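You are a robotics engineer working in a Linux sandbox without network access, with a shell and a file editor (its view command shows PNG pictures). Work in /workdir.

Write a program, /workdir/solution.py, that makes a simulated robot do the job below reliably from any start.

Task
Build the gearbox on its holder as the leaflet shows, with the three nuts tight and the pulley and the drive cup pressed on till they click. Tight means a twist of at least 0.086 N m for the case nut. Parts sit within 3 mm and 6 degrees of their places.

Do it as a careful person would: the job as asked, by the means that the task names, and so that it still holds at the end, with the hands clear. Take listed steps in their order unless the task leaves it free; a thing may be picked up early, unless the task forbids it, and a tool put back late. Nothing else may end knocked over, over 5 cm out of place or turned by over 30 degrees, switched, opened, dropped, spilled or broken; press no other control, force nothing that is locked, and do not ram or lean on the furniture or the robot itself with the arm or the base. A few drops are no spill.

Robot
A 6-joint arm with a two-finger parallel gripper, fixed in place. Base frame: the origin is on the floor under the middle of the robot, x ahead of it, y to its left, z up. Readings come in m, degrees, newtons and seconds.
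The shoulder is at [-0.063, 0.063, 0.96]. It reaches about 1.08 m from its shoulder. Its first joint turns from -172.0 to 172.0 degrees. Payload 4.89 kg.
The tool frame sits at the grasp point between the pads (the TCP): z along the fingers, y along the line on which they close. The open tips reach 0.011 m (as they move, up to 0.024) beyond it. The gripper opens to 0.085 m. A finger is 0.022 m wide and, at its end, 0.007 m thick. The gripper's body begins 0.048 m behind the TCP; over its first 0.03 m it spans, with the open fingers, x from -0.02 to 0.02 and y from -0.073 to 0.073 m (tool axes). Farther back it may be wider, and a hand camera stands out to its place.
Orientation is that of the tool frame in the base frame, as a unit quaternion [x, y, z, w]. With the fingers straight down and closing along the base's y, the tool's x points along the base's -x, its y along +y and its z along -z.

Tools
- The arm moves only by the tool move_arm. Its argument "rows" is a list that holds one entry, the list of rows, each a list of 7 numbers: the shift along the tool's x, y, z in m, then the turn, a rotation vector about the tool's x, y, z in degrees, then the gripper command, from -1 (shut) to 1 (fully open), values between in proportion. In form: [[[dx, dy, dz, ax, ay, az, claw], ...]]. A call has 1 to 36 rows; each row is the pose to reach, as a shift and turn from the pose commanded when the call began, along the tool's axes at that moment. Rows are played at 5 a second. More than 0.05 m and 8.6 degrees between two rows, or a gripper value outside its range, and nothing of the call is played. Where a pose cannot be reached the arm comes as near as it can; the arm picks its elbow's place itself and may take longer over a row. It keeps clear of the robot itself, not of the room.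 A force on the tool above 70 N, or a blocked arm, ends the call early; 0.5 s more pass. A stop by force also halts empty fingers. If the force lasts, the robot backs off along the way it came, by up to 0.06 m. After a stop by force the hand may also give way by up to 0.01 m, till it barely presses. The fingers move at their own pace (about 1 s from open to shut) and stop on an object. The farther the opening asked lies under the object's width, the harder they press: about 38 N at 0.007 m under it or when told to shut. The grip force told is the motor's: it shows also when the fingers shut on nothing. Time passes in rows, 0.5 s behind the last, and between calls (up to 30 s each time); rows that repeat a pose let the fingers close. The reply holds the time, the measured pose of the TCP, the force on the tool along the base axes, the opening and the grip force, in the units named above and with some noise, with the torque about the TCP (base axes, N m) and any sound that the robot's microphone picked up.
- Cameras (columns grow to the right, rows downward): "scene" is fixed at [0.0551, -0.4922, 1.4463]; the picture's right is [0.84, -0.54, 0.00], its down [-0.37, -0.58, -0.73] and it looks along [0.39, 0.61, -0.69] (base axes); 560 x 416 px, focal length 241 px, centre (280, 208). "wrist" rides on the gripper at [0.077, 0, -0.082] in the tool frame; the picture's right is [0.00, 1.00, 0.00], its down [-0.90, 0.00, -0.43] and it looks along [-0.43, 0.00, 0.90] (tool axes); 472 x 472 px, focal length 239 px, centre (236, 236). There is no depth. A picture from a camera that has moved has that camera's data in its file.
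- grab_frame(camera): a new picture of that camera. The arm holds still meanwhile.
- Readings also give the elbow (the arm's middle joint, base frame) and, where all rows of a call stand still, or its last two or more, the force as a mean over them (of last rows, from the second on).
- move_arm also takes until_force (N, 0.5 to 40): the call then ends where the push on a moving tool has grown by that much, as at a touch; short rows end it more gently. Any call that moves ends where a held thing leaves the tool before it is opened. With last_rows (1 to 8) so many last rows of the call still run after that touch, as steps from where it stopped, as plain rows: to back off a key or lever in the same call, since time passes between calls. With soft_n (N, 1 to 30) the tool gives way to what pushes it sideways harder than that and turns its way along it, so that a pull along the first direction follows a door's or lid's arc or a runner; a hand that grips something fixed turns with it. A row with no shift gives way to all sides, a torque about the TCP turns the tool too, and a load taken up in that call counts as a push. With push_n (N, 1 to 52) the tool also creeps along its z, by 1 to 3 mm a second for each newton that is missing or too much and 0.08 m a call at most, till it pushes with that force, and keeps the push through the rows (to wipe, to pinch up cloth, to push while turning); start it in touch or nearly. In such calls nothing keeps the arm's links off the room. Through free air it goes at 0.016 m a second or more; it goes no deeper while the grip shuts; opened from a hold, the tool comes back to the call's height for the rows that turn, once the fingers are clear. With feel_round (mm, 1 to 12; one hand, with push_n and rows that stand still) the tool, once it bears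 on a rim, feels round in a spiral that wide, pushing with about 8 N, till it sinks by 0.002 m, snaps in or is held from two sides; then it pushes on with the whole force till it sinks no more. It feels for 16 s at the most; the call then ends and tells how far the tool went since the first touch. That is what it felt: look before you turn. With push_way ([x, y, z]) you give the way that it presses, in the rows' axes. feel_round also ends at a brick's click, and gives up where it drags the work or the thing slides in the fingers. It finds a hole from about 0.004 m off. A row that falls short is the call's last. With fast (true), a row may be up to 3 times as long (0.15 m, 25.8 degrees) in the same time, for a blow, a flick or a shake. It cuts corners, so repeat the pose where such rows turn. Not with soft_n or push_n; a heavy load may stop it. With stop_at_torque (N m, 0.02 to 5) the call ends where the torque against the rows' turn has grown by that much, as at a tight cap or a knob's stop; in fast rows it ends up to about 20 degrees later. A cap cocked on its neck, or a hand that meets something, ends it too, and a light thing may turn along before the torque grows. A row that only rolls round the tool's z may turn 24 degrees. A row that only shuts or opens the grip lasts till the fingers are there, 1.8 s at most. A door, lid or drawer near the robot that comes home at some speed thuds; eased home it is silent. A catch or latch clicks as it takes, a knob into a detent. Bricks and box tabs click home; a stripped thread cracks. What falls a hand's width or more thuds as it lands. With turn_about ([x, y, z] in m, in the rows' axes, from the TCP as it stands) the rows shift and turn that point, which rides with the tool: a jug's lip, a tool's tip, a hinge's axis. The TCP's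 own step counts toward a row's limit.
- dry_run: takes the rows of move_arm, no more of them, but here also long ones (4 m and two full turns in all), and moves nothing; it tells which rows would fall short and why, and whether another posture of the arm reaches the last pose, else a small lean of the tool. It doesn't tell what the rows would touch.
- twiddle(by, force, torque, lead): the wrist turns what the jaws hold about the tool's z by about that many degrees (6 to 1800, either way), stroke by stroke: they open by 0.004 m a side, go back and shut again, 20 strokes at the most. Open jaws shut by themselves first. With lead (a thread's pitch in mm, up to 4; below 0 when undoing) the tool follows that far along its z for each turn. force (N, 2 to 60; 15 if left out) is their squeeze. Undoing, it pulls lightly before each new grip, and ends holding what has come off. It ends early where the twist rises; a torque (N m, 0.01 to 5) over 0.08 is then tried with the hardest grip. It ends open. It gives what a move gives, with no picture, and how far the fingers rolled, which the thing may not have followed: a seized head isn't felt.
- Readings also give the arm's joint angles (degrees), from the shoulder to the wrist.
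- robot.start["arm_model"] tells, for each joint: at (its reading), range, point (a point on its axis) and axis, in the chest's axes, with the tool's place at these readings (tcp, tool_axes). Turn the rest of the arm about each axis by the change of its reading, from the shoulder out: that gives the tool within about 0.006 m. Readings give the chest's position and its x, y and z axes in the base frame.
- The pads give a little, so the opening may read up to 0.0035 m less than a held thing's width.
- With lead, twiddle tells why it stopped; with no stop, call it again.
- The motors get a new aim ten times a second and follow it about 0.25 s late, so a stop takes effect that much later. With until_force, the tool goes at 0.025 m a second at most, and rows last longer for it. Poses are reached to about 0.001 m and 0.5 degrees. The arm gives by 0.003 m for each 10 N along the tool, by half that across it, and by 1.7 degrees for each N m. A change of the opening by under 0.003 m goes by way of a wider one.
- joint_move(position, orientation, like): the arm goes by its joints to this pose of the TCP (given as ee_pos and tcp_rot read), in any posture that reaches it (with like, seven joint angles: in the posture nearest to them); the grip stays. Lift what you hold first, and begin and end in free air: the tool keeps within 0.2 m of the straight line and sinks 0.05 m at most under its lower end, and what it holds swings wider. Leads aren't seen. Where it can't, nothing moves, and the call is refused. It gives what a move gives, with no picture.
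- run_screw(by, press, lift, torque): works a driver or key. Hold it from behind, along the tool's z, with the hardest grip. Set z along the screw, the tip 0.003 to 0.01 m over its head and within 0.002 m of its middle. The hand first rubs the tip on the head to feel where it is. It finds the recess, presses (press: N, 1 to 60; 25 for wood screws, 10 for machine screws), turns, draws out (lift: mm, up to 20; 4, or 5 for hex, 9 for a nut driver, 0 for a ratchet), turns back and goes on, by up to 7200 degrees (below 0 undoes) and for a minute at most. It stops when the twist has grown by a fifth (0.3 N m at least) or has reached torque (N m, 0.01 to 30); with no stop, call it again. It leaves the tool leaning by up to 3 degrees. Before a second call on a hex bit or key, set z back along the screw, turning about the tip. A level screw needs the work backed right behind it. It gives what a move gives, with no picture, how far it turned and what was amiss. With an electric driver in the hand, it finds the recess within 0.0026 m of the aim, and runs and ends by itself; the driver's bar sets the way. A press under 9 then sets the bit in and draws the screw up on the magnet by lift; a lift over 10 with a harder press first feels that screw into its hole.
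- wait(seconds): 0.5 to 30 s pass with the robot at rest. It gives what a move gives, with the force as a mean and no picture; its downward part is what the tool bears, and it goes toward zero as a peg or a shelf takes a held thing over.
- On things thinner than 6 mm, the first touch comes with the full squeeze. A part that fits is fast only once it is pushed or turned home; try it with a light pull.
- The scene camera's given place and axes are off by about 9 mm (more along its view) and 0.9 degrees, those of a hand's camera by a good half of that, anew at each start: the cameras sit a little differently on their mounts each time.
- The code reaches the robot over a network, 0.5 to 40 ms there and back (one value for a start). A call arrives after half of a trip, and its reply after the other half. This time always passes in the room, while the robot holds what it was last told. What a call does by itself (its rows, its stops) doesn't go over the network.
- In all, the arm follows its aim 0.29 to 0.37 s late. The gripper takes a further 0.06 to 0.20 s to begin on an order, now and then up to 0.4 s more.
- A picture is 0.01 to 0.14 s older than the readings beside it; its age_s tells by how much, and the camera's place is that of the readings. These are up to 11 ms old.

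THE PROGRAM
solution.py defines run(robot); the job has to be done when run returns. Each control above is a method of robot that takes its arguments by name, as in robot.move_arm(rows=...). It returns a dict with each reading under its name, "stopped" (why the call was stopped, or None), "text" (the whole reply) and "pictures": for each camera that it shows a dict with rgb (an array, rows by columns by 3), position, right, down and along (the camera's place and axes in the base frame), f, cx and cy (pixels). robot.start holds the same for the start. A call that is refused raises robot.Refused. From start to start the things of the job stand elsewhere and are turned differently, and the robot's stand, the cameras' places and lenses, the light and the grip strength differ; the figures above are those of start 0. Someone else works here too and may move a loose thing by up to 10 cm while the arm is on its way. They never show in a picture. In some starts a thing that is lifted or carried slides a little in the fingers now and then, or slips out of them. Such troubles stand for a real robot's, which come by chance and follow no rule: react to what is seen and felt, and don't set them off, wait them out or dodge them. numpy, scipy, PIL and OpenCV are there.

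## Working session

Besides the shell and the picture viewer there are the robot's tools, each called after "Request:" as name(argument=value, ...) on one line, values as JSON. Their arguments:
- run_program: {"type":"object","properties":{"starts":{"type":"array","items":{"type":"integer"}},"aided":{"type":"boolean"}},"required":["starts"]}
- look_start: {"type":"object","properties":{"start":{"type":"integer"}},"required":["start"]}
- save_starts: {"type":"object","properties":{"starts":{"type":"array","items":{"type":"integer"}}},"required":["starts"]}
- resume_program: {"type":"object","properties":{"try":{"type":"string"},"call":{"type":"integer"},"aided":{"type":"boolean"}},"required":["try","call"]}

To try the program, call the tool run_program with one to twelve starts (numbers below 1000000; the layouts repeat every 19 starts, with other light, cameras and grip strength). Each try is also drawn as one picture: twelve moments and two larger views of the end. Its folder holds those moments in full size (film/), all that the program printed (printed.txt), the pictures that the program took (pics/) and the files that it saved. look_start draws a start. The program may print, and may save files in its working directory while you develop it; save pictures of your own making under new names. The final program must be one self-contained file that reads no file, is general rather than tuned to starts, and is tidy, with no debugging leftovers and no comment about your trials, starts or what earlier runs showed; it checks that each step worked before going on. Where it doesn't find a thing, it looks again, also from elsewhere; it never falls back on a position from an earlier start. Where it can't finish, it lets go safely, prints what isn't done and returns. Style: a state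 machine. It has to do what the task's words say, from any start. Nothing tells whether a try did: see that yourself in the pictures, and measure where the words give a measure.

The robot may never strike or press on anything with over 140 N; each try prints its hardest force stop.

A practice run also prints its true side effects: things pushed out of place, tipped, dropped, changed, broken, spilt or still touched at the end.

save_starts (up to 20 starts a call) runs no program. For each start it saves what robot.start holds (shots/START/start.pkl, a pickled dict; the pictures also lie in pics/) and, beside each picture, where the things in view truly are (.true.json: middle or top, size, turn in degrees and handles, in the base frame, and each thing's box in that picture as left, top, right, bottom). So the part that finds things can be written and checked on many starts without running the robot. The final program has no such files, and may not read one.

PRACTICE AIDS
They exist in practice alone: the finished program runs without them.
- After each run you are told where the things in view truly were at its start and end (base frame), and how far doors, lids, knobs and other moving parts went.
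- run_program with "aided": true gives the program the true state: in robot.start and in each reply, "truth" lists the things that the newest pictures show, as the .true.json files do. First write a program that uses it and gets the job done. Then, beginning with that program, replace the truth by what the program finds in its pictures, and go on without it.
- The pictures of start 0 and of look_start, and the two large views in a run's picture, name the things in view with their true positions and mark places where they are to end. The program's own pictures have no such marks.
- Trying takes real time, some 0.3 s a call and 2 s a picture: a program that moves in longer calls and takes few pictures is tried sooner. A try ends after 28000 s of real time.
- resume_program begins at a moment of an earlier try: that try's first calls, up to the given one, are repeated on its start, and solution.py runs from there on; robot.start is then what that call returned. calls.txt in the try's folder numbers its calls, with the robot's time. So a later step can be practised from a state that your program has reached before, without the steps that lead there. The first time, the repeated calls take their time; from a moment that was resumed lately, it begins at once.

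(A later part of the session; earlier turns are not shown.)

```bash
cd /workdir; cat src/a_geometry.py src/b_parts.py src/c_vision.py
```

```text
"""Builds the gearbox on its holder, in the order of the leaflet.

Lengths are in mm and angles in degrees, except where the robot is called.
A pose is a 4 x 4 matrix. A part's own frame has its origin in the middle of
its foot and z along its axis; for the two cases the origin lies under the
large bearing, with x toward the narrow end.
"""
from dataclasses import dataclass
from enum import Enum, auto
from functools import cached_property, lru_cache
from itertools import islice

import cv2
import numpy as np
from scipy import ndimage
from scipy.spatial.transform import Rotation

# ---------------------------------------------------------------- geometry

UP = np.array([0.0, 0.0, 1.0])


def unit(v):
    return v / np.maximum(np.linalg.norm(v, axis=-1, keepdims=True), 1e-9)


def shift(x=0.0, y=0.0, z=0.0):
    pose = np.eye(4)
    pose[:3, 3] = x, y, z
    return pose


def turn(x=0.0, y=0.0, z=0.0):
    """The pose turned by a rotation vector."""
    pose = np.eye(4)
    pose[:3, :3] = Rotation.from_rotvec([x, y, z], degrees=True).as_matrix()
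    return pose


def inverse(pose):
    return np.linalg.inv(pose)


def apply(pose, points):
    return np.asarray(points, float) @ pose[:3, :3].T + pose[:3, 3]


def rotation_vector(pose):
    return Rotation.from_matrix(pose[:3, :3]).as_rotvec(degrees=True)


def angle_between(a, b):
    return float(np.degrees(np.arccos(np.clip(unit(a) @ unit(b), -1, 1))))


def heading(v):
    return float(np.degrees(np.arctan2(v[1], v[0])))


def wrap(angle):
    return (angle + 180) % 360 - 180


def distance_across(a, b):
    """Horizontal distance between two points."""
    return float(np.hypot(a[0] - b[0], a[1] - b[1]))


def tilt_toward(axis):
    """The smallest turn that takes the vertical to this axis."""
    pivot = np.cross(UP, axis)
    if np.linalg.norm(pivot) < 1e-6:
        pivot = np.array([1.0, 0.0, 0.0])
    return turn(*(unit(pivot) * angle_between(UP, axis)))


def circle(radius, x=0.0, y=0.0):
    sides = int(np.clip(5 * radius, 12, 48))
    angles = np.arange(sides) * 2 * np.pi / sides
    return np.c_[np.cos(angles), np.sin(angles)] * radius / np.cos(np.pi / sides) + [x, y]


def rectangle(x0, x1, y0, y1):
    x0, x1, y0, y1 = *sorted((x0, x1)), *sorted((y0, y1))
    return np.array([[x0, y0], [x1, y0], [x1, y1], [x0, y1]], float)


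def mirrored(half):
    """A closed outline from its half at y > 0."""
    half = np.array(half, float)
    return np.vstack([half, half[::-1] * [1, -1]])


def trace(outline, z, step=1.5):
    """Points along a closed outline at height z, and its direction at each."""
    points, tangents = [], []
    for a, b in zip(outline, np.roll(outline, -1, axis=0)):
        count = max(1, round(np.linalg.norm(b - a) / step))
        for share in (np.arange(count) + 0.5) / count:
            points.append([*(a + share * (b - a)), z])
            tangents.append([*unit(b - a), 0.0])
    return np.array(points), np.array(tangents)


class Prism:
    """A convex, anticlockwise outline drawn out from z0 to z1."""

    def __init__(self, outline, z0, z1):
        self.outline, self.z0, self.z1 = outline, z0, z1
        self.corners = np.array([[x, y, z] for x, y in outline for z in (z0, z1)])
        sides = unit(np.roll(outline, -1, axis=0) - outline)
        walls = np.c_[sides[:, 1], -sides[:, 0], np.zeros(len(sides))]
        self.normals = np.vstack([walls, UP, -UP])
        self.offsets = np.r_[(walls[:, :2] * outline).sum(1), z1, -z0][:, None]

    def distance(self, points):
        """How far outside each point lies, at the least; below 0 inside."""
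        return (self.normals @ points.reshape(-1, 3).T - self.offsets).max(0).reshape(points.shape[:-1])

    def hides(self, points, eye, margin):
        """Whether the prism, grown by margin, lies between each point and the eye."""
        flat = points.reshape(-1, 3)
        rate = self.normals @ (eye - flat).T + 1e-9
        reached = (self.offsets + margin - self.normals @ flat.T) / rate
        enters = np.where(rate < 0, reached, 0.0).max(0)
        leaves = np.where(rate > 0, reached, 1.0).min(0)
        return (enters < leaves).reshape(points.shape[:-1])

    def contour(self, eye):
        """Points on the upright edges that bound the prism as seen from the eye."""
        facing = self.normals[:-2] @ eye > self.offsets[:-2, 0]
        corners = self.outline[facing != np.roll(facing, 1)]
        heights = np.arange(self.z0 + 0.75, self.z1 - 0.5, 1.5)
        return np.array([[x, y, z] for x, y in corners for z in heights]).reshape(-1, 3)


class Shape:
    """A body made of prisms, with outlines (rims of holes, seals) on its faces."""

    def __init__(self, prisms, marks=()):
        self.prisms = prisms
        self.outlines = [(p.outline, z) for p in prisms for z in (p.z0, p.z1)] + list(marks)
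        self.corners = np.vstack([p.corners for p in prisms])
        self.low, self.high = self.corners.min(0), self.corners.max(0)
        self.middle = (self.low + self.high) / 2
        self.radius = float(np.linalg.norm(self.corners - self.middle, axis=1).max())

    @cached_property
    def traced(self):
        parts = [trace(outline, z) for outline, z in self.outlines]
        return np.vstack([p for p, _ in parts]), np.vstack([t for _, t in parts])

    @cached_property
    def skin(self):
        """Points spread over the walls."""
        step = max(3.0, self.radius / 30)
        return np.vstack([trace(p.outline, z, step)[0] for p in self.prisms
                          for z in np.linspace(p.z0, p.z1, 2 + int((p.z1 - p.z0) / step))] + [self.corners])

    def distance(self, points):
        return np.min([p.distance(points) for p in self.prisms], axis=0)

    def hides(self, points, eye, margin=0.0):
        return np.any([p.hides(points, eye, margin) for p in self.prisms], axis=0)

    def edges(self, eye):
        """The edge points that the eye sees, and the edges' directions."""
        upright = np.vstack([p.contour(eye) for p in self.prisms])
        points = np.vstack([self.traced[0], upright])
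        tangents = np.vstack([self.traced[1], np.tile(UP, (len(upright), 1))])
        seen = ~self.hides(points, eye, -0.1)
        return points[seen], tangents[seen]


@dataclass(eq=False)
class Solid:
    """A shape at a pose."""
    shape: Shape
    pose: np.ndarray

    @property
    def middle(self):
        return apply(self.pose, self.shape.middle)

    def gap_to(self, other, far=30.0):
        """The room between the two, counted up to far; below 0 where they overlap."""
        gap = far
        if np.linalg.norm(self.middle - other.middle) < self.shape.radius + other.shape.radius + far:
            there = inverse(self.pose) @ other.pose
            for shape, points in ((self.shape, apply(there, other.shape.skin)),
                                  (other.shape, apply(inverse(there), self.shape.corners))):
                points = points[np.all((points > shape.low - far) & (points < shape.high + far), axis=1)]
                gap = min(gap, shape.distance(points).min(initial=far))
        return float(gap)


def turned_shape(tiers, rings=()):
    """A round body from (radius, z0, z1) tiers and (radius, z) rings on its faces."""
    return Shape([Prism(circle(r), z0, z1) for r, z0, z1 in tiers], [(circle(r), z) for r, z in rings])


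def box(x0, x1, y0, y1, z0, z1):
    return Prism(rectangle(x0, x1, y0, y1), z0, z1)


def tip_depth(gap):
    """How far the fingertips reach beyond the TCP at this opening."""
    return float(np.sqrt(57.5 ** 2 - (gap / 2 - 5.7) ** 2) - 33.3)


@lru_cache(maxsize=None)
def gripper_shape(gap):
    """The gripper in the tool frame, at an opening in whole mm."""
    tip, inner = tip_depth(gap), gap / 2
    prisms = [box(-20, 20, -73, 73, -115, tip - 64)]
    for side in (-1, 1):
        prisms += [box(-11, 11, side * inner, side * (inner + 7), tip - 40, tip),
                   box(-8, 8, side * inner, side * (inner + 13), tip - 40, tip - 6),
                   box(-15, 15, side * inner, side * (inner + 22), tip - 50, tip - 40),
                   box(-20, 20, side * inner, side * (inner + 36), tip - 64, tip - 50)]
    return Shape(prisms)


@lru_cache(maxsize=None)
def hand_shape(gap):
    """The gripper with the wrist and the camera."""
    return Shape(gripper_shape(gap).prisms + [Prism(circle(43), -290, -108), box(68, 110, -24, 24, -130, -92),
                                              box(-60, -30, -22, 22, -138, -94)])


# ---------------------------------------------------------------- the kit

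BEARING_SEATS = (0.0, 33.0, 56.0)
STUDS = ((18.2, 20.4), (18.2, -20.4), (82.0, 0.0))
DOWELS = ((-16.3, -9.0), (42.7, 12.0))
CASE_OUTLINE = mirrored([(88.0, 1.6), (86.6, 4.4), (84.0, 6.0), (60.0, 15.0), (20.0, 26.4), (17.4, 26.7),
                         (-4.8, 23.8), (-13.5, 20.2), (-20.2, 13.5), (-23.8, 4.8)])
SCRIBED_OUTLINE = mirrored([(89.8, 2.0), (88.0, 5.4), (84.8, 7.6), (60.3, 16.5), (20.4, 28.1), (17.3, 28.4),
                            (-5.0, 25.4), (-14.3, 21.4), (-21.4, 14.3), (-25.3, 5.0)])
CASE_ON_HOLDER = -26.3

# The bench, as (x0, x1, y0, y1) from the middle of the holder's top; y points to the leaflet.
HOLDER_AREA = (-74, 74, -41, 41)
GREEN_MAT = (-300, 300, -110, 200)
BLUE_MAT = (320, 940, -110, 200)
RACK_AREA = (-265, -75, 78, 122)
TABLE = (-386, 1100, -400, 400)
USUAL_HOLDER_TOP = 750.0
HOLDER_HEIGHT = 8.0
HOLDER_OUTLINE = rectangle(*HOLDER_AREA)


@dataclass(frozen=True)
class Band:
    """A stretch of a part's height that the pads can grip."""
    width: float
    z0: float
    z1: float


@dataclass(eq=False)
class Kind:
    name: str
    colour: str
    shape: Shape
    bands: list             # it is fitted by the first
    grip_z: float           # height of the fingertips over its foot when it is fitted
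    leans: tuple = (0,)     # the tilts of its axis at which it can rest
    fall: float = 6.0       # how far it may sink from the fingers when it is set down
    grip_x: float = 0.0
    is_round: bool = True

    @property
    def width(self):
        return self.bands[0].width

    @property
    def radius(self):
        """Half its width, seen from above."""
        return float(self.shape.high[1])


def both_faces(radii, height):
    return [(r, z) for r in radii for z in (0, height)]


def case(name, height, studs, holes, grip_z):
    shape = Shape([Prism(CASE_OUTLINE, 0, height), *studs], [(circle(*hole), height) for hole in holes])
    return Kind(name, 'grey', shape, [Band(53.5, 0, height)], grip_z, fall=0, grip_x=18.2, is_round=False)


def bearing(name, radius, rings):
    shape = turned_shape([(radius, 0, 6.7)], both_faces(rings, 6.7))
    return Kind(name, 'grey', shape, [Band(2 * radius, 0, 6.7)], 3.2, (0, 90))


def gear(name, radius, shaft, height, leans):
    shape = turned_shape([(shaft, 0, 6.5), (radius, 6.5, 16.5), (shaft, 16.5, height - 1),
                          (shaft - 0.9, height - 1, height)])
    return Kind(name, 'grey', shape, [Band(2 * shaft, 16.5, height - 1), Band(2 * radius, 6.5, 16.5)], 18.8, leans, 0)


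def carrier(name, bore, body, flange):
    shape = turned_shape([(body, 0, 5.5), (flange, 5.5, 12)], [(flange - 3.6, 12), *both_faces((bore,), 12)])
    return Kind(name, 'purple', shape, [Band(2 * flange + 0.2, 5.5, 12)], 6.5, (0, 90, 180))


LOWER_CASE = case('lower case', 10, [Prism(circle(2, x, y), 10, 41) for x, y in STUDS],
                  [*zip((12.9, 8.9, 8.9), BEARING_SEATS), *((3.6, x, y) for x, y in DOWELS)], 2.0)
UPPER_CASE = case('upper case', 22, [], [*zip((12.3, 8.3, 8.3), BEARING_SEATS), *((2.4, x, y) for x, y in STUDS)], 6.0)
LARGE_BEARING = bearing('large bearing', 12, (10.5, 7.4, 6.1))
SMALL_BEARING = bearing('small bearing', 8, (4.2,))
DIFFERENTIAL = gear('differential gear', 19.4, 5, 45, (0, 29, 90, 115))
IDLER = gear('idler gear', 13.2, 3.5, 31, (0, 37, 90, 122))
TOP_SHAFT = gear('top shaft', 9.4, 3.5, 45, (0, 50, 95))
LARGE_CARRIER = carrier('large carrier', 6.1, 11.5, 14.1)
SMALL_CARRIER = carrier('small carrier', 4.4, 7.6, 10.1)
NUT = Kind('case nut', 'red', turned_shape([(5.7, 0, 6), (7.8, 6, 15)], both_faces((2.3,), 15)),
           [Band(15.6, 6, 15)], 7.5, (0, 90, 180))
PULLEY = Kind('belt pulley', 'red', turned_shape([(12, 0, 1), (10.5, 1, 11.8), (12, 11.8, 12.8)], both_faces((4,), 12.8)),
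              [Band(24, 0, 12.8)], 2.5, (0, 90))
DRIVE_CUP = Kind('drive cup', 'grey', turned_shape([(8.7, 0, 26)], [(5.5, 0)]), [Band(17.5, 0, 26)], 13.0, (0, 90, 180))
KINDS = (LOWER_CASE, UPPER_CASE, LARGE_BEARING, SMALL_BEARING, DIFFERENTIAL, IDLER, TOP_SHAFT,
         LARGE_CARRIER, SMALL_CARRIER, NUT, PULLEY, DRIVE_CUP)


class Part(Solid):
    """A part where it was seen last, and how well the pictures bore it out."""

    def __init__(self, kind, pose, likeness=1.0):
        super().__init__(kind.shape, pose)
        self.kind, self.likeness = kind, likeness

    @property
    def lean(self):
        return angle_between(self.pose[:3, 2], UP)


@dataclass(eq=False)
class Step:
    """One part to be fitted. Places are given in the lower case's frame."""
    kind: Kind
    place: tuple            # of its foot
    entry: float            # how far over its place it first meets a close fit
    slack: float            # how far over its place it may stop and still have gone in
    straddle: float = 0.0   # opening at which the fingertips reach its top past the shafts
    closing: float = 90.0   # heading of the line on which the fingers close

    def __str__(self):
        return f'{self.kind.name} at {self.place[0]:g}, {self.place[1]:g} mm'

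    @property
    def top(self):
        """Where the fingertips can feel the fitted part's top."""
        if self.kind.is_round:
            return np.add(self.place, self.kind.shape.high * UP)
        return np.add(self.place, [45, 0, self.kind.shape.prisms[0].z1])


def nut_step(x, y):
    """The fingers keep to both sides of the line to the nearest tall shaft."""
    shaft = min((0.0, 56.0), key=lambda u: abs(u - x))
    return Step(NUT, (x, y, 32), 9, 6, closing=heading((shaft - x, -y)) + 90)


STEPS = [Step(LOWER_CASE, (0, 0, 0), 9, 2.5, 14),
         Step(SMALL_BEARING, (56, 0, 6), 4, 2.9), Step(SMALL_BEARING, (33, 0, 6), 4, 2.9),
         Step(LARGE_BEARING, (0, 0, 6), 4, 2.9),
         Step(TOP_SHAFT, (56, 0, 6.3), 7, 3), Step(IDLER, (33, 0, 6.3), 7, 3), Step(DIFFERENTIAL, (0, 0, 6.3), 7, 3),
         Step(UPPER_CASE, (0, 0, 10), 32, 2.5, 14),
         Step(SMALL_CARRIER, (56, 0, 26.5), 25.5, 2.7, 13), Step(SMALL_CARRIER, (33, 0, 26.5), 11.5, 2.7, 13),
         Step(LARGE_CARRIER, (0, 0, 26.5), 25.5, 2.7, 16),
         *(nut_step(x, y) for x, y in STUDS),
         Step(DRIVE_CUP, (0, 0, 39.5), 13, 7), Step(PULLEY, (56, 0, 39.5), 13, 7, 14)]
PRESSED_ON = (DRIVE_CUP, PULLEY)

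# ---------------------------------------------------------------- pictures

def sample(image, pixels, smooth=cv2.INTER_LINEAR):
    """The image's values at an array of (column, row) places."""
    flat = np.ascontiguousarray(pixels, np.float32).reshape(-1, 2)
    padded = np.vstack([flat, np.zeros((-len(flat) % 512, 2), np.float32)]).reshape(-1, 512, 2)
    values = cv2.remap(image, padded, None, smooth, borderMode=cv2.BORDER_REPLICATE)
    return values.reshape(-1, *image.shape[2:])[:len(flat)].reshape(*pixels.shape[:-1], *image.shape[2:])


class View:
    """A picture with its camera's pose. The hand camera's is reckoned from the TCP, through the mount."""

    def __init__(self, picture, mount=np.eye(4), tool=None, gap=85):
        self.rgb = np.asarray(picture['rgb'], np.float32)
        self.focal = picture['f']
        self.centre = np.array([picture['cx'], picture['cy']]) - 0.5
        axes = np.stack([picture['right'], picture['down'], picture['along']], axis=1)
        self.nominal = shift(*(np.multiply(picture['position'], 1000) if tool is None else tool[:3, 3]))
        self.nominal[:3, :3] = Rotation.from_matrix(axes).as_matrix()
        self.tool, self.hand = tool, gripper_shape(round(gap))
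        self.remount(mount)

    @cached_property
    def slopes(self):
        smooth = cv2.GaussianBlur(self.rgb, (0, 0), 0.6)
        level = 40 + cv2.GaussianBlur(self.rgb.mean(2), (0, 0), 4)[..., None]
        return [cv2.Sobel(smooth, -1, dx, 1 - dx, ksize=3, scale=1 / 8) / level for dx in (1, 0)]

    @cached_property
    def ridges(self):
        """Above 0 on thin bright lines, below 0 on thin dark ones."""
        red = np.log(cv2.GaussianBlur(self.rgb[..., 0], (0, 0), 0.7) + 8)
        return red - cv2.GaussianBlur(red, (0, 0), 3)

    @cached_property
    def tint(self):
        """Red and blue against green, which neither shade nor exposure changes much."""
        logs = np.log(cv2.GaussianBlur(self.rgb, (0, 0), 0.7) + 8)
        return logs[..., (0, 2)] - logs[..., 1:2]

    @cached_property
    def lightness(self):
        return np.log(cv2.GaussianBlur(self.rgb, (0, 0), 0.7) + 8).mean(2)

    @cached_property
    def rays(self):
        """For each pixel, its ray in the camera's axes."""
        pixels = np.dstack(np.meshgrid(*map(np.arange, self.rgb.shape[1::-1])))
        return np.dstack([(pixels - self.centre) / self.focal, np.ones(pixels.shape[:2])]).astype(np.float32)

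    @cached_property
    def open_sight(self):
        """The pixels that the hand leaves free."""
        free = self.shows(apply(self.camera, 250 * self.rays[::4, ::4]), 2).astype(np.uint8)
        return cv2.erode(cv2.resize(free, self.rgb.shape[1::-1], interpolation=cv2.INTER_NEAREST), np.ones((5, 5))) > 0

    def silhouette(self, shape, pose):
        mask = np.zeros(self.lightness.shape, np.uint8)
        for prism in shape.prisms:
            pixels = self.project(apply(pose, prism.corners)).clip(-1e5, 1e5)
            cv2.fillConvexPoly(mask, cv2.convexHull(np.round(8 * pixels).astype(np.int32)), 1, shift=3)
        return mask

    def clear_of(self, solids):
        """The pixels that neither the hand nor these solids take up."""
        taken = sum((self.silhouette(s.shape, s.pose) for s in solids), np.zeros(self.lightness.shape, np.uint8))
        return self.open_sight & (cv2.dilate(taken, np.ones((5, 5))) == 0)

    def remount(self, mount):
        self.camera = self.nominal @ mount
        self.eye = self.camera[:3, 3]

    def project(self, points):
        local = (points - self.eye) @ self.camera[:3, :3]
        return local[..., :2] / np.maximum(local[..., 2:], 1.0) * self.focal + self.centre

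    def shows(self, points, margin=1.0):
        """Whether each point is in the picture and not behind the hand."""
        pixels = self.project(points)
        inside = np.all((pixels > 3) & (pixels < np.array(self.rgb.shape[1::-1]) - 4), axis=-1)
        inside &= (points - self.eye) @ self.camera[:3, 2] > 20
        if self.tool is not None:
            back = inverse(self.tool)
            inside &= ~self.hand.hides(apply(back, points), apply(back, self.eye), margin)
        return inside

    def strokes(self, points, tangents):
        """Pixels of edge points, and the pixel steps for a third of a gear tooth along the edges."""
        pixels = self.project(points)
        return pixels, self.project(points + 0.78 * tangents) - pixels

    def edge_strength(self, pixels, strokes, smooth=cv2.INTER_LINEAR):
        """Colour slope across and along such edges, evened out over one tooth."""
        gx, gy = (sum(sample(slope, pixels + k * strokes, smooth) for k in (-1, 0, 1)) / 3 for slope in self.slopes)
        tx, ty = np.split(unit(strokes), 2, axis=-1)
        return np.linalg.norm(gx * ty - gy * tx, axis=-1), np.linalg.norm(gx * tx + gy * ty, axis=-1)

    def support(self, pixels, strokes):
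        """From 0 to 1: how clearly the picture has such an edge at each place."""
        across, along = self.edge_strength(pixels, strokes)
        return np.maximum(across - along, 0) / (across + 0.06)

    def visible_edges(self, shape, pose, others=()):
        points, tangents = shape.edges(apply(inverse(pose), self.eye))
        points, tangents = apply(pose, points), tangents @ pose[:3, :3].T
        seen = self.shows(points)
        for other in others:
            back = inverse(other.pose)
            seen &= ~other.shape.hides(apply(back, points), apply(back, self.eye), -0.2)
        return points[seen], tangents[seen]


def across_strokes(strokes):
    return unit(strokes)[..., ::-1] * [1, -1]


def peak_offsets(profiles, steps):
    """Place and height of each profile's highest peak, nearer ones preferred."""
    peaks = np.zeros(profiles.shape, bool)
    peaks[:, 1:-1] = (profiles[:, 1:-1] >= profiles[:, :-2]) & (profiles[:, 1:-1] > profiles[:, 2:])
    best = np.argmax(profiles * peaks * np.exp(-0.7 * (steps / steps[-1]) ** 2), axis=1).clip(1, len(steps) - 2)
    rows = np.arange(len(profiles))
    before, at, after = (profiles[rows, best + k] for k in (-1, 0, 1))
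    finer = 0.5 * (before - after) / np.minimum(before - 2 * at + after, -1e-9)
    return steps[best] + finer.clip(-1, 1) * (steps[1] - steps[0]), at * peaks[rows, best]


def robust_step(rows, offsets, weights, stiffness, moved, reach):
    """Solves rows @ step = offsets, heedless of outliers, with springs that draw moved + step to zero."""
    step = np.zeros(len(moved))
    for width in (reach, reach / 2, max(reach / 4, 0.5), max(reach / 6, 0.5)):
        weighted = rows.T * weights / (1 + ((rows @ step - offsets) / width) ** 2)
        step = np.linalg.solve(weighted @ rows + stiffness, weighted @ offsets - stiffness @ moved)
    return step


def edge_score(shape, pose, views, others=()):
    """Mean support that the pictures give to the shape's edges at this pose."""
    supports = [view.support(*view.strokes(*edges)) for view in views
                for edges in [view.visible_edges(shape, pose, others)] if len(edges[0])]
    return float(np.concatenate(supports).mean()) if sum(map(len, supports)) > 15 else 0.0


def search_shifts(shape, pose, views, shifts, others=()):
    """The best of the poses that these shifts give, and its score."""
    total, count = np.zeros(len(shifts)), 0
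    for view in views:
        points, tangents = view.visible_edges(shape, pose, others)
        every = max(1, len(points) // 120)
        points, tangents = points[::every], tangents[::every]
        if len(points):
            strokes = view.strokes(points, tangents)[1]
            total += view.support(view.project(points + shifts[:, None]), strokes).sum(1)
            count += len(points)
    best = int(total.argmax())
    return shift(*shifts[best]) @ pose, total[best] / max(count, 15)


def level_shifts(reach, step):
    line = np.arange(-np.floor(reach / step), np.floor(reach / step) + 1) * step
    return np.array([[x, y, 0.0] for x in line for y in line if np.hypot(x, y) <= reach])


def fit_pose(shape, pose, views, spread, others=(), axes=np.eye(3), reaches=(2.5, 2.0, 1.5, 1.5)):
    """Draws the shape's edges onto those in the pictures.

    spread gives how far the given pose may be off: three shifts and three
    turns about the shape's middle, along the given axes.
    """
    stiffness = np.diag(1 / np.square(np.r_[spread[:3], np.radians(spread[3:])]))
    moved = np.zeros(6)
    for reach in reaches:
        steps = np.arange(-reach, reach + 0.01, 0.25)
        middle = apply(pose, shape.middle)
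        rows, offsets, weights = [np.zeros((0, 6))], [np.zeros(0)], [np.zeros(0)]
        for view in views:
            points, tangents = view.visible_edges(shape, pose, others)
            if len(points) == 0:
                continue
            pixels, strokes = view.strokes(points, tangents)
            normals = across_strokes(strokes)
            across, along = view.edge_strength(pixels[:, None] + steps[:, None] * normals[:, None],
                                               strokes[:, None], cv2.INTER_CUBIC)
            offset, height = peak_offsets(across, steps)
            rates = np.stack([((view.project(points + 0.1 * a) - pixels) * normals).sum(1) / 0.1 for a in axes.T], 1)
            rows.append(np.c_[rates, np.cross((points - middle) @ axes, rates)])
            offsets.append(offset)
            weights.append(np.maximum(height - along.mean(1), 0) / (height + 0.05))
        rows, offsets, weights = np.vstack(rows), np.concatenate(offsets), np.concatenate(weights)
        step = robust_step(rows, offsets, weights, stiffness, moved, reach)
        moved += step
        pose = shift(*(middle + axes @ step[:3])) @ turn(*np.degrees(axes @ step[3:])) @ shift(*-middle) @ pose
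    return pose
```

```bash
cd /workdir; cat src/d_bench.py src/e_arm.py
```

```text
# ---------------------------------------------------------------- the bench

def surface_colours(rgb):
    """How much each pixel looks like green mat, blue mat and wood, from 0 to 1."""
    r, g, b = np.moveaxis(rgb + 8, -1, 0)
    signs = (g - np.maximum(r, b)) / g - 0.03, (b - np.maximum(r * 1.15, g)) / b, (np.minimum(r, g * 1.1) - b) / r - 0.14
    return np.clip(np.stack(signs, -1) / 0.08, 0, 1).astype(np.float32)


def within(area, x, y, margin=0.0):
    x0, x1, y0, y1 = area
    return (x > x0 - margin) & (x < x1 + margin) & (y > y0 - margin) & (y < y1 + margin)


def bench_pattern(x, y):
    """What speaks for (+) and against (-) the bench at these places, for each surface colour."""
    holder, rack = within(HOLDER_AREA, x, y), within(RACK_AREA, x, y)
    green = within(GREEN_MAT, x, y) & ~holder & ~rack
    blue = within(BLUE_MAT, x, y)
    wood = within(TABLE, x, y) & (y < GREEN_MAT[3]) & ~green & ~blue & ~holder
    near = within(GREEN_MAT, x, y, 120)
    layers = 1.0 * green - 1.0 * (near & ~green), 0.3 * blue - 0.3 * (wood | green), 0.2 * wood - 0.5 * (green | blue)
    return np.stack(layers, -1).astype(np.float32)


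def level_grid(pose, half_x, half_y, step):
    """Points of a grid in the pose's xy plane, as an array of rows along its x."""
    x, y = np.meshgrid(*(np.arange(-(half // step), half // step + 1) * step for half in (half_x, half_y)))
    return apply(pose, np.stack([x, y, np.zeros_like(x)], -1))


def match_bench(views, around, reach, turns, step):
    """The holder's pose at which the bench's colours fit the pictures best, and the share that fits."""
    extent = 640
    points = level_grid(around, reach + extent, reach + extent, step)
    seen, count = np.zeros(points.shape, np.float32), np.zeros(points.shape[:2] + (1,), np.float32)
    for view in views:
        shown = view.shows(points)[..., None]
        seen += shown * sample(surface_colours(view.rgb), view.project(points - HOLDER_HEIGHT * UP))
        count += shown
    seen /= np.maximum(count, 1)
    results = []
    for angle in turns:
        x, y, _ = np.moveaxis(level_grid(turn(z=-angle), extent, extent, step), -1, 0)
        pattern = bench_pattern(x, y)
        scores = cv2.matchTemplate(seen, pattern, cv2.TM_CCORR) / pattern.clip(0).sum()
        row, column = np.unravel_index(scores.argmax(), scores.shape)
        place = (np.array([column, row]) - (len(scores) - 1) / 2) * step
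        results.append((around @ shift(*place) @ turn(z=angle), float(scores.max())))
    return max(results, key=lambda result: result[1])


def holder_rim(view, holder):
    """The holder's upper rim, where it is seen against the mat: a step in greenness."""
    points, tangents = trace(HOLDER_OUTLINE, 0, 4)
    outward = np.cross(tangents, UP)
    kept = ((apply(inverse(holder), view.eye) - points) * outward).sum(1) < 3
    green = cv2.GaussianBlur(np.log((view.rgb[..., 1] + 8) / (view.rgb[..., 0] + 8)), (0, 0), 0.8)
    return points[kept], outward[kept], lambda pixels: np.gradient(sample(green, pixels), axis=1) / 0.004


def scribed_line(view, holder):
    """The case's outline, drawn on the holder."""
    points, tangents = trace(SCRIBED_OUTLINE + [CASE_ON_HOLDER, 0], 0, 3)
    return points, np.cross(tangents, UP), lambda pixels: sample(view.ridges, pixels, cv2.INTER_CUBIC) / -0.015


def mat_grid(view, holder):
    """The mat's white lines, between their crossings."""
    x, y = (a.ravel() for a in np.meshgrid(np.arange(-260, 261, 20.0), np.arange(-80, 161, 20.0)))
    points = np.c_[np.r_[x, x + 10], np.r_[y + 10, y], np.full(2 * len(x), -HOLDER_HEIGHT)]
    across = np.repeat(np.eye(3)[:2], len(x), axis=0)
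    kept = ~within(HOLDER_AREA, *points.T[:2], 12) & ~within(RACK_AREA, *points.T[:2], 20)
    kept &= np.linalg.norm(apply(holder, points) - view.eye, axis=1) < 300
    return points[kept], across[kept], lambda pixels: sample(view.ridges, pixels, cv2.INTER_CUBIC) / 0.03


def sight_marks(view, holder, marks, reach):
    """Finds marks near where they are expected: their points, the pixel direction across each, and how far off it is."""
    points, across, response = marks(view, holder)
    shown = view.shows(apply(holder, points), 6)
    points, across = points[shown], across[shown]
    if not len(points):
        return points, np.zeros((0, 2)), np.zeros(0)
    pixels, strokes = view.strokes(apply(holder, points), np.cross(across, UP) @ holder[:3, :3].T)
    normals = across_strokes(strokes)
    normals *= np.sign(((view.project(apply(holder, points + across)) - pixels) * normals).sum(1, keepdims=True))
    steps = np.arange(-reach, reach + 0.01, 0.25)
    probes = pixels[:, None] + steps[:, None] * normals[:, None]
    offsets, heights = peak_offsets(sum(response(probes + k * strokes[:, None]) for k in (-1.5, 0, 1.5)) / 3, steps)
    found = heights > 1
    return points[found], normals[found], offsets[found]


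def calibrate(sightings, mount, holder, reaches, turn_spread):
    """Adjusts the hand camera's mount and the holder's pose to (view, marks) pairs."""
    stiffness = np.diag(1 / np.square([20, 20, 20, *[turn_spread] * 3, 20, 20, 20, 5]))
    moved = np.zeros(10)

    def changed(step):
        return mount @ shift(*step[:3]) @ turn(*step[3:6]), holder @ shift(*step[6:9]) @ turn(z=step[9])

    def across(view, points, normals, step):
        new_mount, new_holder = changed(step)
        view.remount(new_mount)
        return (view.project(apply(new_holder, points)) * normals).sum(1)

    for reach in reaches:
        rows, offsets = [], []
        for view, marks in sightings:
            view.remount(mount)
            points, normals, offset = sight_marks(view, holder, marks, reach)
            here = across(view, points, normals, np.zeros(10))
            rows.append(np.stack([across(view, points, normals, step) - here for step in 0.01 * np.eye(10)], 1) / 0.01)
            offsets.append(offset)
        step = robust_step(np.vstack(rows), np.concatenate(offsets), 1.0, stiffness, moved, reach)
        moved += step
        mount, holder = changed(step)
    for view, _ in sightings:
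        view.remount(mount)
    return mount, holder


def share_in_place(views, holder, marks):
    """The share of the marks that the pictures show within a pixel of their places."""
    found = sum((np.abs(sight_marks(view, holder, marks, 2)[2]) < 1).sum() for view in views)
    return found / max(1, sum(view.shows(apply(holder, marks(view, holder)[0]), 6).sum() for view in views))


# ---------------------------------------------------------------- the arm

TOOL_DOWN = turn(y=180)


def straight(start, end):
    """The straight way between two poses, as a function of 0..1."""
    move, vector = end[:3, 3] - start[:3, 3], rotation_vector(inverse(start) @ end)
    return lambda share: shift(*(share * move)) @ start @ turn(*(share * vector))


def divide(way, pace):
    """Poses along a way, at most pace apart and turned little enough to be rows."""
    probes = [way(share) for share in np.linspace(0, 1, 9)]
    steps = [inverse(a) @ b for a, b in zip(probes, probes[1:])]
    count = 8 * max(max(np.linalg.norm(s[:3, 3]) / pace, np.linalg.norm(rotation_vector(s)) / 7.5) for s in steps)
    count = max(1, int(np.ceil(count - 0.01)))
    return [way(k / count) for k in range(1, count + 1)]


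class Arm:
    """Moves the tool to absolute poses and keeps the latest readings."""

    def __init__(self, robot):
        self.robot = robot
        self.reading = robot.start
        self.aim = self.pose
        self.gap = 85.0
        model = robot.start['arm_model']
        points, axes = 1000 * np.array(model['point']), np.array(model['axis'])
        self.base = points[0] + 1000 * np.array(robot.start['chest position'])
        in_plane = lambda v: np.linalg.norm(v - (v @ axes[1]) * axes[1])
        tcp, tool_z = 1000 * np.array(model['tcp']), np.array(model['tool_axes'])[2]
        self.hand_length = float((tcp - points[5]) @ tool_z)
        wrist = tcp - self.hand_length * tool_z
        self.sideways = float((wrist - points[0]) @ axes[1])
        self.wrist_link = in_plane(wrist - points[4])
        self.full_reach = in_plane(points[3] - points[1]) + in_plane(points[4] - points[3])

    @property
    def pose(self):
        pose = shift(*np.multiply(self.reading['ee_pos'], 1000))
        pose[:3, :3] = Rotation.from_quat(self.reading['tcp_rot']).as_matrix()
        return pose

    @property
    def width(self):
        return 1000 * self.reading['gripper_width']

    def facing(self, point):
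        """Heading of the arm's plane when the wrist is over this point."""
        reach = max(distance_across(point, self.base), self.sideways + 1)
        return heading(point - self.base) - float(np.degrees(np.arcsin(self.sideways / reach)))

    def pointing(self, point, spin=0.0, pitch=0.0):
        """The tool at a point. At spin 0 the camera is on the robot's side; pitch lowers the camera."""
        return shift(*point) @ turn(z=self.facing(point) + spin) @ turn(y=-pitch) @ TOOL_DOWN

    def attitude(self, pose):
        """The tool's lean (x, y) and spin, measured from the arm's plane."""
        local = turn(z=-self.facing(pose[:3, 3])) @ pose @ TOOL_DOWN
        lean = tilt_toward(local[:3, 2])
        return np.r_[rotation_vector(lean)[:2], heading((inverse(lean) @ local)[:3, 0])]

    def reaches(self, pose, spare=6.0):
        wrist = pose[:3, 3] - self.hand_length * pose[:3, 2]
        across = turn(z=self.facing(wrist))[:3, 1]
        link = unit(np.cross(pose[:3, 2], across))
        forearm_end = wrist - self.wrist_link * link
        stretch = np.linalg.norm(forearm_end - self.sideways * across - self.base)
        roll = angle_between(-pose[:3, 0], link)
        return 190 < stretch < self.full_reach - spare and roll < 168 and forearm_end[2] > pose[2, 3] + 85

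    def row(self, pose, gap):
        step = inverse(self.aim) @ pose
        return [*map(float, step[:3, 3] / 1000), *map(float, rotation_vector(step)), float(gap) / 42.5 - 1]

    def call(self, poses, gaps, **options):
        """One call of move_arm; true if it ran to its end."""
        start, end = self.aim, poses[-1]
        self.reading = self.robot.move_arm(rows=[[self.row(*row) for row in zip(poses, gaps)]], **options)
        stop = self.reading['stopped']
        self.aim, self.gap = end, gaps[-1]
        miss = inverse(end) @ self.pose
        ran = not stop and np.linalg.norm(miss[:3, 3]) < 10 and np.linalg.norm(rotation_vector(miss)) < 6
        if stop and "row's line" in stop:
            way = unit(end[:3, 3] - start[:3, 3])
            self.aim = shift(*(way * ((self.pose - end)[:3, 3] @ way))) @ end
        elif not ran or 'push_n' in options:
            self.aim = self.pose
        return ran

    def play(self, poses, **options):
        """Plays one row for each pose, in as many calls as that takes; true if nothing stopped it."""
        while poses:
            turned = [np.linalg.norm(rotation_vector(inverse(self.aim) @ pose)) > 160 for pose in poses[:36]]
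            count = max(1, (turned + [True]).index(True))
            if not self.call(poses[:count], [self.gap] * count, **options):
                return False
            poses = poses[count:]
        return True

    def glide(self, poses):
        """Plays the poses and eases into the last, which the arm would otherwise miss by some mm."""
        last_step = straight([self.aim, *poses][-2], poses[-1])
        ran = self.play(poses[:-1] + [last_step(share) for share in (0.55, 0.82, 0.94, 0.98, 1, 1)])
        drift = (self.pose - self.aim)[:3, 3]
        if np.linalg.norm(drift) > 1.5:
            self.aim = shift(*drift) @ self.aim
        return ran

    def crossing(self, start, end):
        """The way between two poses, as a function of 0..1, that keeps the wrist within its range."""
        a, b = (np.r_[pose[:3, 3], self.attitude(pose)] for pose in (start, end))

        def way(share):
            *point, lean_x, lean_y, spin = a + share * (b - a)
            return shift(*point) @ turn(z=self.facing(np.array(point))) @ turn(lean_x, lean_y) @ turn(z=spin) @ TOOL_DOWN
        return way

    def touch(self, pose, force, pace=1.5):
        """Goes straight toward the pose, and stops where the push has grown by force; true if it did."""
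        return not self.play(divide(straight(self.aim, pose), pace), until_force=force)

    def settle(self, pose, within=0.3):
        """Trims the aim till the tool is measured at the pose."""
        for _ in range(8):
            error = pose[:3, 3] - self.pose[:3, 3]
            if np.hypot(*error[:2]) < within and abs(error[2]) < 0.6:
                break
            self.play([shift(*(0.7 * error)) @ self.aim])

    def grip(self, gap):
        self.gap = float(np.clip(gap, 0, 85))
        self.play([self.aim] * 2)
```

```bash
cd /workdir; cat src/f_room.py
```

```text
# ---------------------------------------------------------------- what lies where

WOOD, GREEN, BLUE, STEEL, BEECH = (0.14, -0.28), (-0.26, -0.21), (-0.27, 0.2), (0.0, 0.0), (0.21, -0.41)
PART_TINTS = {'grey': (-0.03, -0.06), 'purple': (0.2, 0.25), 'red': (0.7, -0.3)}
# Area, height and tint of each level surface; later ones cover earlier ones.
SURFACES = ((TABLE, -10, WOOD), (GREEN_MAT, -8, GREEN), (BLUE_MAT, -8, BLUE),
            (RACK_AREA, 4, BEECH), (HOLDER_AREA, 0, STEEL))
# Area and height of the room that the jobs next door take up.
OTHER_JOBS = (((-900, -420, -150, 400), 100), ((425, 950, -110, 200), 25), ((570, 950, -110, 200), 110))
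LEAFLET_FOOT = 198.0
WORK_AREA = (-384, 415, -370, 330)
PLAIN_MATCH, LEAST_MATCH = 0.95, 0.6


def leaflet_solid(bench_pose, x0, x1):
    profile = np.array([[0, -10], [230, -10], [230, 262], [198, 262]]) + [LEAFLET_FOOT, 0]
    return Solid(Shape([Prism(profile, x0, x1)]), bench_pose @ turn(*[120 / np.sqrt(3)] * 3))


def best_views(views, point, radius, count=4):
    """The pictures that show this place whole, from near and from above."""
    ring = point + trace(circle(radius), 0, 5)[0][::3]
    merits = [view.shows(np.vstack([ring, ring + 20 * UP])).mean() ** 3
              * (view.eye[2] - point[2]) / np.sum(np.square(view.eye - point)) for view in views]
    return [views[k] for k in np.argsort(merits)[::-1][:count] if merits[k] > max(0.3 * max(merits), 0)]


def likeness(kind, pose, views, others):
    """How well the pictures bear out such a part there, by edges, outline and colour; about 1 if it is there."""
    inside, outside, tints = [np.zeros(1)], [np.zeros(1)], [np.zeros((1, 2))]
    for view in views:
        free = view.clear_of(others)
        depth = np.linalg.norm(view.eye - pose[:3, 3])
        apart = cv2.distanceTransform(1 - view.silhouette(kind.shape, pose), cv2.DIST_L2, 3) * depth / view.focal
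        inside.append(view.standout[free & (apart == 0)])
        outside.append(view.standout[free & (apart > 2) & (apart < 5)])
        tints.append(view.tint[free & (apart == 0)] - view.cast)
    tint = np.median(np.vstack(tints), axis=0)
    colour = min(PART_TINTS, key=lambda name: np.linalg.norm(tint - PART_TINTS[name]))
    outline = np.concatenate(inside).mean() - np.concatenate(outside).mean()
    return edge_score(kind.shape, pose, views, others) + 0.5 * outline - 0.15 * (colour != kind.colour)


class Bench:
    """The holder's pose, the fixed things round it, and the parts."""

    def __init__(self, pose):
        self.pose = pose
        self.loose, self.fitted = [], []
        blocks = [(area, top) for area, top, _ in SURFACES] + list(OTHER_JOBS)
        self.fixed = [Solid(Shape([box(*area, -20, top)]), pose) for area, top in blocks]
        self.fixed += [Solid(Shape([Prism(circle(3, x + CASE_ON_HOLDER, y), 0, 8) for x, y in DOWELS]), pose),
                       leaflet_solid(pose, 395, 850)]
        self.leaflet = leaflet_solid(pose, *TABLE[:2])

    @property
    def top(self):
        return self.pose[2, 3]

    @property
    def case(self):
        """The lower case's pose on the holder."""
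        return self.pose @ shift(CASE_ON_HOLDER)

    def local(self, points):
        return apply(inverse(self.pose), points)

    def height(self, points):
        """Height of the bench, or of the fitted cases, under each point."""
        x, y, _ = np.moveaxis(self.local(points), -1, 0)
        heights = np.full(x.shape, float(SURFACES[0][1]))
        for area, top, _ in SURFACES[1:]:
            heights[within(area, x, y)] = top
        for part in self.fitted:
            if not part.kind.is_round:
                block = part.shape.prisms[0]
                over = block.distance(apply(inverse(part.pose), points) * [1, 1, 0] + UP) < 0
                heights[over] = part.pose[2, 3] + block.z1 - self.top
        return heights + self.top

    def lower(self, shape, pose):
        """The pose, moved up or down till the shape rests."""
        corners = apply(pose, shape.corners)
        return shift(z=(self.height(corners) - corners[:, 2]).max()) @ pose

    def is_on_the_work(self, part):
        return any(part.gap_to(other) < 3 for other in self.fitted)

    def fixed_gap(self, solid):
        """The room between a solid and all that cannot be moved aside."""
        return min(solid.gap_to(other) for other in [*self.fixed, self.leaflet, *self.fitted])

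    def gap(self, solid, without=None):
        return min([self.fixed_gap(solid)] + [solid.gap_to(part) for part in self.loose if part is not without])

    def neighbours(self, point, without=None):
        return [part for part in self.loose + self.fitted
                if part is not without and distance_across(part.middle, point) < part.shape.radius + 70]

    def study(self, view):
        """Notes in the view its colour cast and, from 0 to 1, how unlike the bare bench each pixel looks."""
        camera = (inverse(self.pose) @ view.camera).astype(np.float32)
        rays = view.rays @ camera[:3, :3].T
        slant = np.moveaxis(rays[..., :2] / np.maximum(-rays[..., 2:], 1e-3), -1, 0)

        def on(area, top, margin):
            return within(area, *(camera[:2, 3, None, None] + (camera[2, 3] - top) * slant), margin)

        covered, faces = ~view.open_sight, []
        for area, top, tint in SURFACES[::-1]:
            face = on(area, top, -1) & ~covered
            faces.append((face, (on(area, top, 2) | on(area, -HOLDER_HEIGHT, 2)) & ~covered, tint))
            covered = covered | face
        bare = view.clear_of([self.leaflet, *self.fitted])
        casts = [view.tint[face & bare][::7] - tint for face, _, tint in faces]
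        view.cast = np.median(np.vstack(casts + [np.zeros((1, 2))]), axis=0)
        view.standout = np.ones(covered.shape, np.float32)
        for face, near, tint in faces:
            usual, dark = view.cast + tint, -np.inf
            if (face & bare).sum() > 3000:
                usual = np.median(view.tint[face & bare][::7], axis=0)
                dark = np.median(view.lightness[face & bare][::7]) - 0.7
            unlike = np.maximum(np.linalg.norm(view.tint[near] - usual, axis=-1) / 0.1 - 1,
                                (dark - view.lightness[near]) / 0.2)
            view.standout[near] = np.minimum(view.standout[near], unlike.clip(0, 1))
        return view

    def top_view(self, views, area, known):
        """Points 2 mm apart over the area, and at each the share of the pictures that show something new there."""
        x, y = np.meshgrid(np.arange(*area[:2], 2.0), np.arange(*area[2:], 2.0))
        points = apply(self.pose, np.dstack([x, y, np.zeros_like(x)]))
        points[..., 2] = self.height(points) + 4
        total, weights = np.zeros(x.shape), np.zeros(x.shape)
        for view in views:
            pixels, distance = view.project(points), np.linalg.norm(view.eye - points, axis=-1)
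            steep = view.eye[2] - points[..., 2] > 0.6 * distance
            weight = sample(view.clear_of(known).astype(np.float32), pixels) * steep * (200 / distance) ** 2
            total += weight * sample(view.standout, pixels)
            weights += weight
        return points, total / (weights + 0.03)

    def find_leaflet(self, views):
        """Narrows the leaflet from the table's width to its own."""
        x0, x1 = WORK_AREA[:2]
        taken = self.top_view(views, (x0, x1, LEAFLET_FOOT + 35, LEAFLET_FOOT + 45), [])[1].mean(0) > 0.5
        labels, _ = ndimage.label(ndimage.binary_closing(taken, iterations=3))
        run = x0 + 2 * np.flatnonzero(taken & (labels == labels[len(labels) // 2]))
        if len(run) > 180:
            self.leaflet = leaflet_solid(self.pose, run[0] - 6, run[-1] + 6)

    def find_parts(self, views, area, least=LEAST_MATCH):
        """Adds the parts that the pictures show in the area, beyond those that are known."""
        tried = []
        for _ in range(3):
            count = len(self.loose)
            points, share = self.top_view(views, area, [self.leaflet, *self.loose, *self.fitted])
            blobs = ndimage.binary_fill_holes(cv2.GaussianBlur(share, (0, 0), 1.25) > 0.45)
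            depths = 2 * ndimage.distance_transform_edt(np.pad(blobs, 1))[1:-1, 1:-1]
            labels, number = ndimage.label(blobs)
            for depth in (depths * (labels == k + 1) for k in range(number)):
                radius = depth.max()
                seed = points[depth > radius - 0.5].mean(0)
                if radius > 4.5 and all(distance_across(seed, old) > 4 for old in tried):
                    tried.append(seed)
                    kinds = [kind for kind in KINDS if 0.55 * kind.radius < radius < 1.5 * kind.radius + 5]
                    self.add(self.identify(kinds, [seed], 8, views), least)
            if len(self.loose) == count:
                break

    def missing(self):
        """The kinds of which fewer parts are known than the gearbox has."""
        known = [part.kind for part in self.loose + self.fitted]
        return [kind for kind in KINDS if known.count(kind) < sum(step.kind is kind for step in STEPS)]

    def find_on_holder(self, views):
        """Parts hardly stand out on the steel, so those that are missing are sought there by their edges."""
        seeds = apply(self.pose, [[x, y, 0] for x in (-56, -19, 19, 56) for y in (-20, 20)])
        for kind in self.missing():
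            part = self.identify([kind], seeds, 28, views, 0.5) if kind.is_round else None
            if part and edge_score(kind.shape, part.pose, best_views(views, part.middle, kind.radius),
                                   self.neighbours(part.middle)) > 0.42:
                self.add(part, 0)

    def add(self, part, least):
        if part and part.likeness >= least:
            self.loose.append(part)

    def identify(self, kinds, seeds, reach, views, enough=PLAIN_MATCH):
        """The part, of one of these kinds and near one of the seeds, that fits the pictures best."""
        found = []
        for standing in (True, False):
            for seed in seeds:
                seen, others = best_views(views, seed, reach + 5), self.neighbours(seed)
                found += [self.try_part(kind, lean, seed, reach, seen, others) for kind in kinds
                          for lean in kind.leans if seen and (lean % 180 == 0) == standing]
            found = [part for part in found if all(part.gap_to(other) > -2.5 for other in self.loose + self.fitted)]
            if found and max(part.likeness for part in found) > enough:
                break
        return max(found, key=lambda part: part.likeness, default=None)

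    def try_part(self, kind, lean, seed, reach, views, others):
        """Such a part at such a lean, where it fits the pictures best."""
        headings = range(0, 360, 8 if not kind.is_round else 20 if lean % 180 else 360)
        bulk = np.array([kind.grip_x / 2, 0, min(11, kind.shape.middle[2])])
        poses = [self.lower(kind.shape, shift(*seed) @ turn(z=h) @ turn(y=lean) @ shift(*-bulk)) for h in headings]
        shifts = level_shifts(reach, 1.5 if len(poses) == 1 else 2.5)
        pose, _ = max((search_shifts(kind.shape, p, views, shifts, others) for p in poses), key=lambda found: found[1])
        return self.fit(Part(kind, self.lower(kind.shape, pose)), views, others)

    def fit(self, part, views, others):
        """The part, drawn onto the pictures. A round one that stands on the bench stays standing on it."""
        rests = abs(self.lower(part.shape, part.pose) - part.pose)[2, 3] < 0.8
        stands = part.kind.is_round and rests and min(part.lean, 180 - part.lean) < 2
        pose = part.pose
        for _ in range(1 if stands else 2):
            pose = fit_pose(part.shape, pose, views, [3, 3, 0.01, 0.01, 0.01, 0.01] if stands else [3, 3, 1, 3, 3, 5], others)
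        return Part(part.kind, pose, likeness(part.kind, pose, views, others))

    def refit(self, part, views):
        """The loose part as closer pictures show it."""
        others = self.neighbours(part.middle, part)
        pose, _ = search_shifts(part.shape, part.pose, views, level_shifts(4, 0.8), others)
        return self.fit(Part(part.kind, pose), views, others)
```

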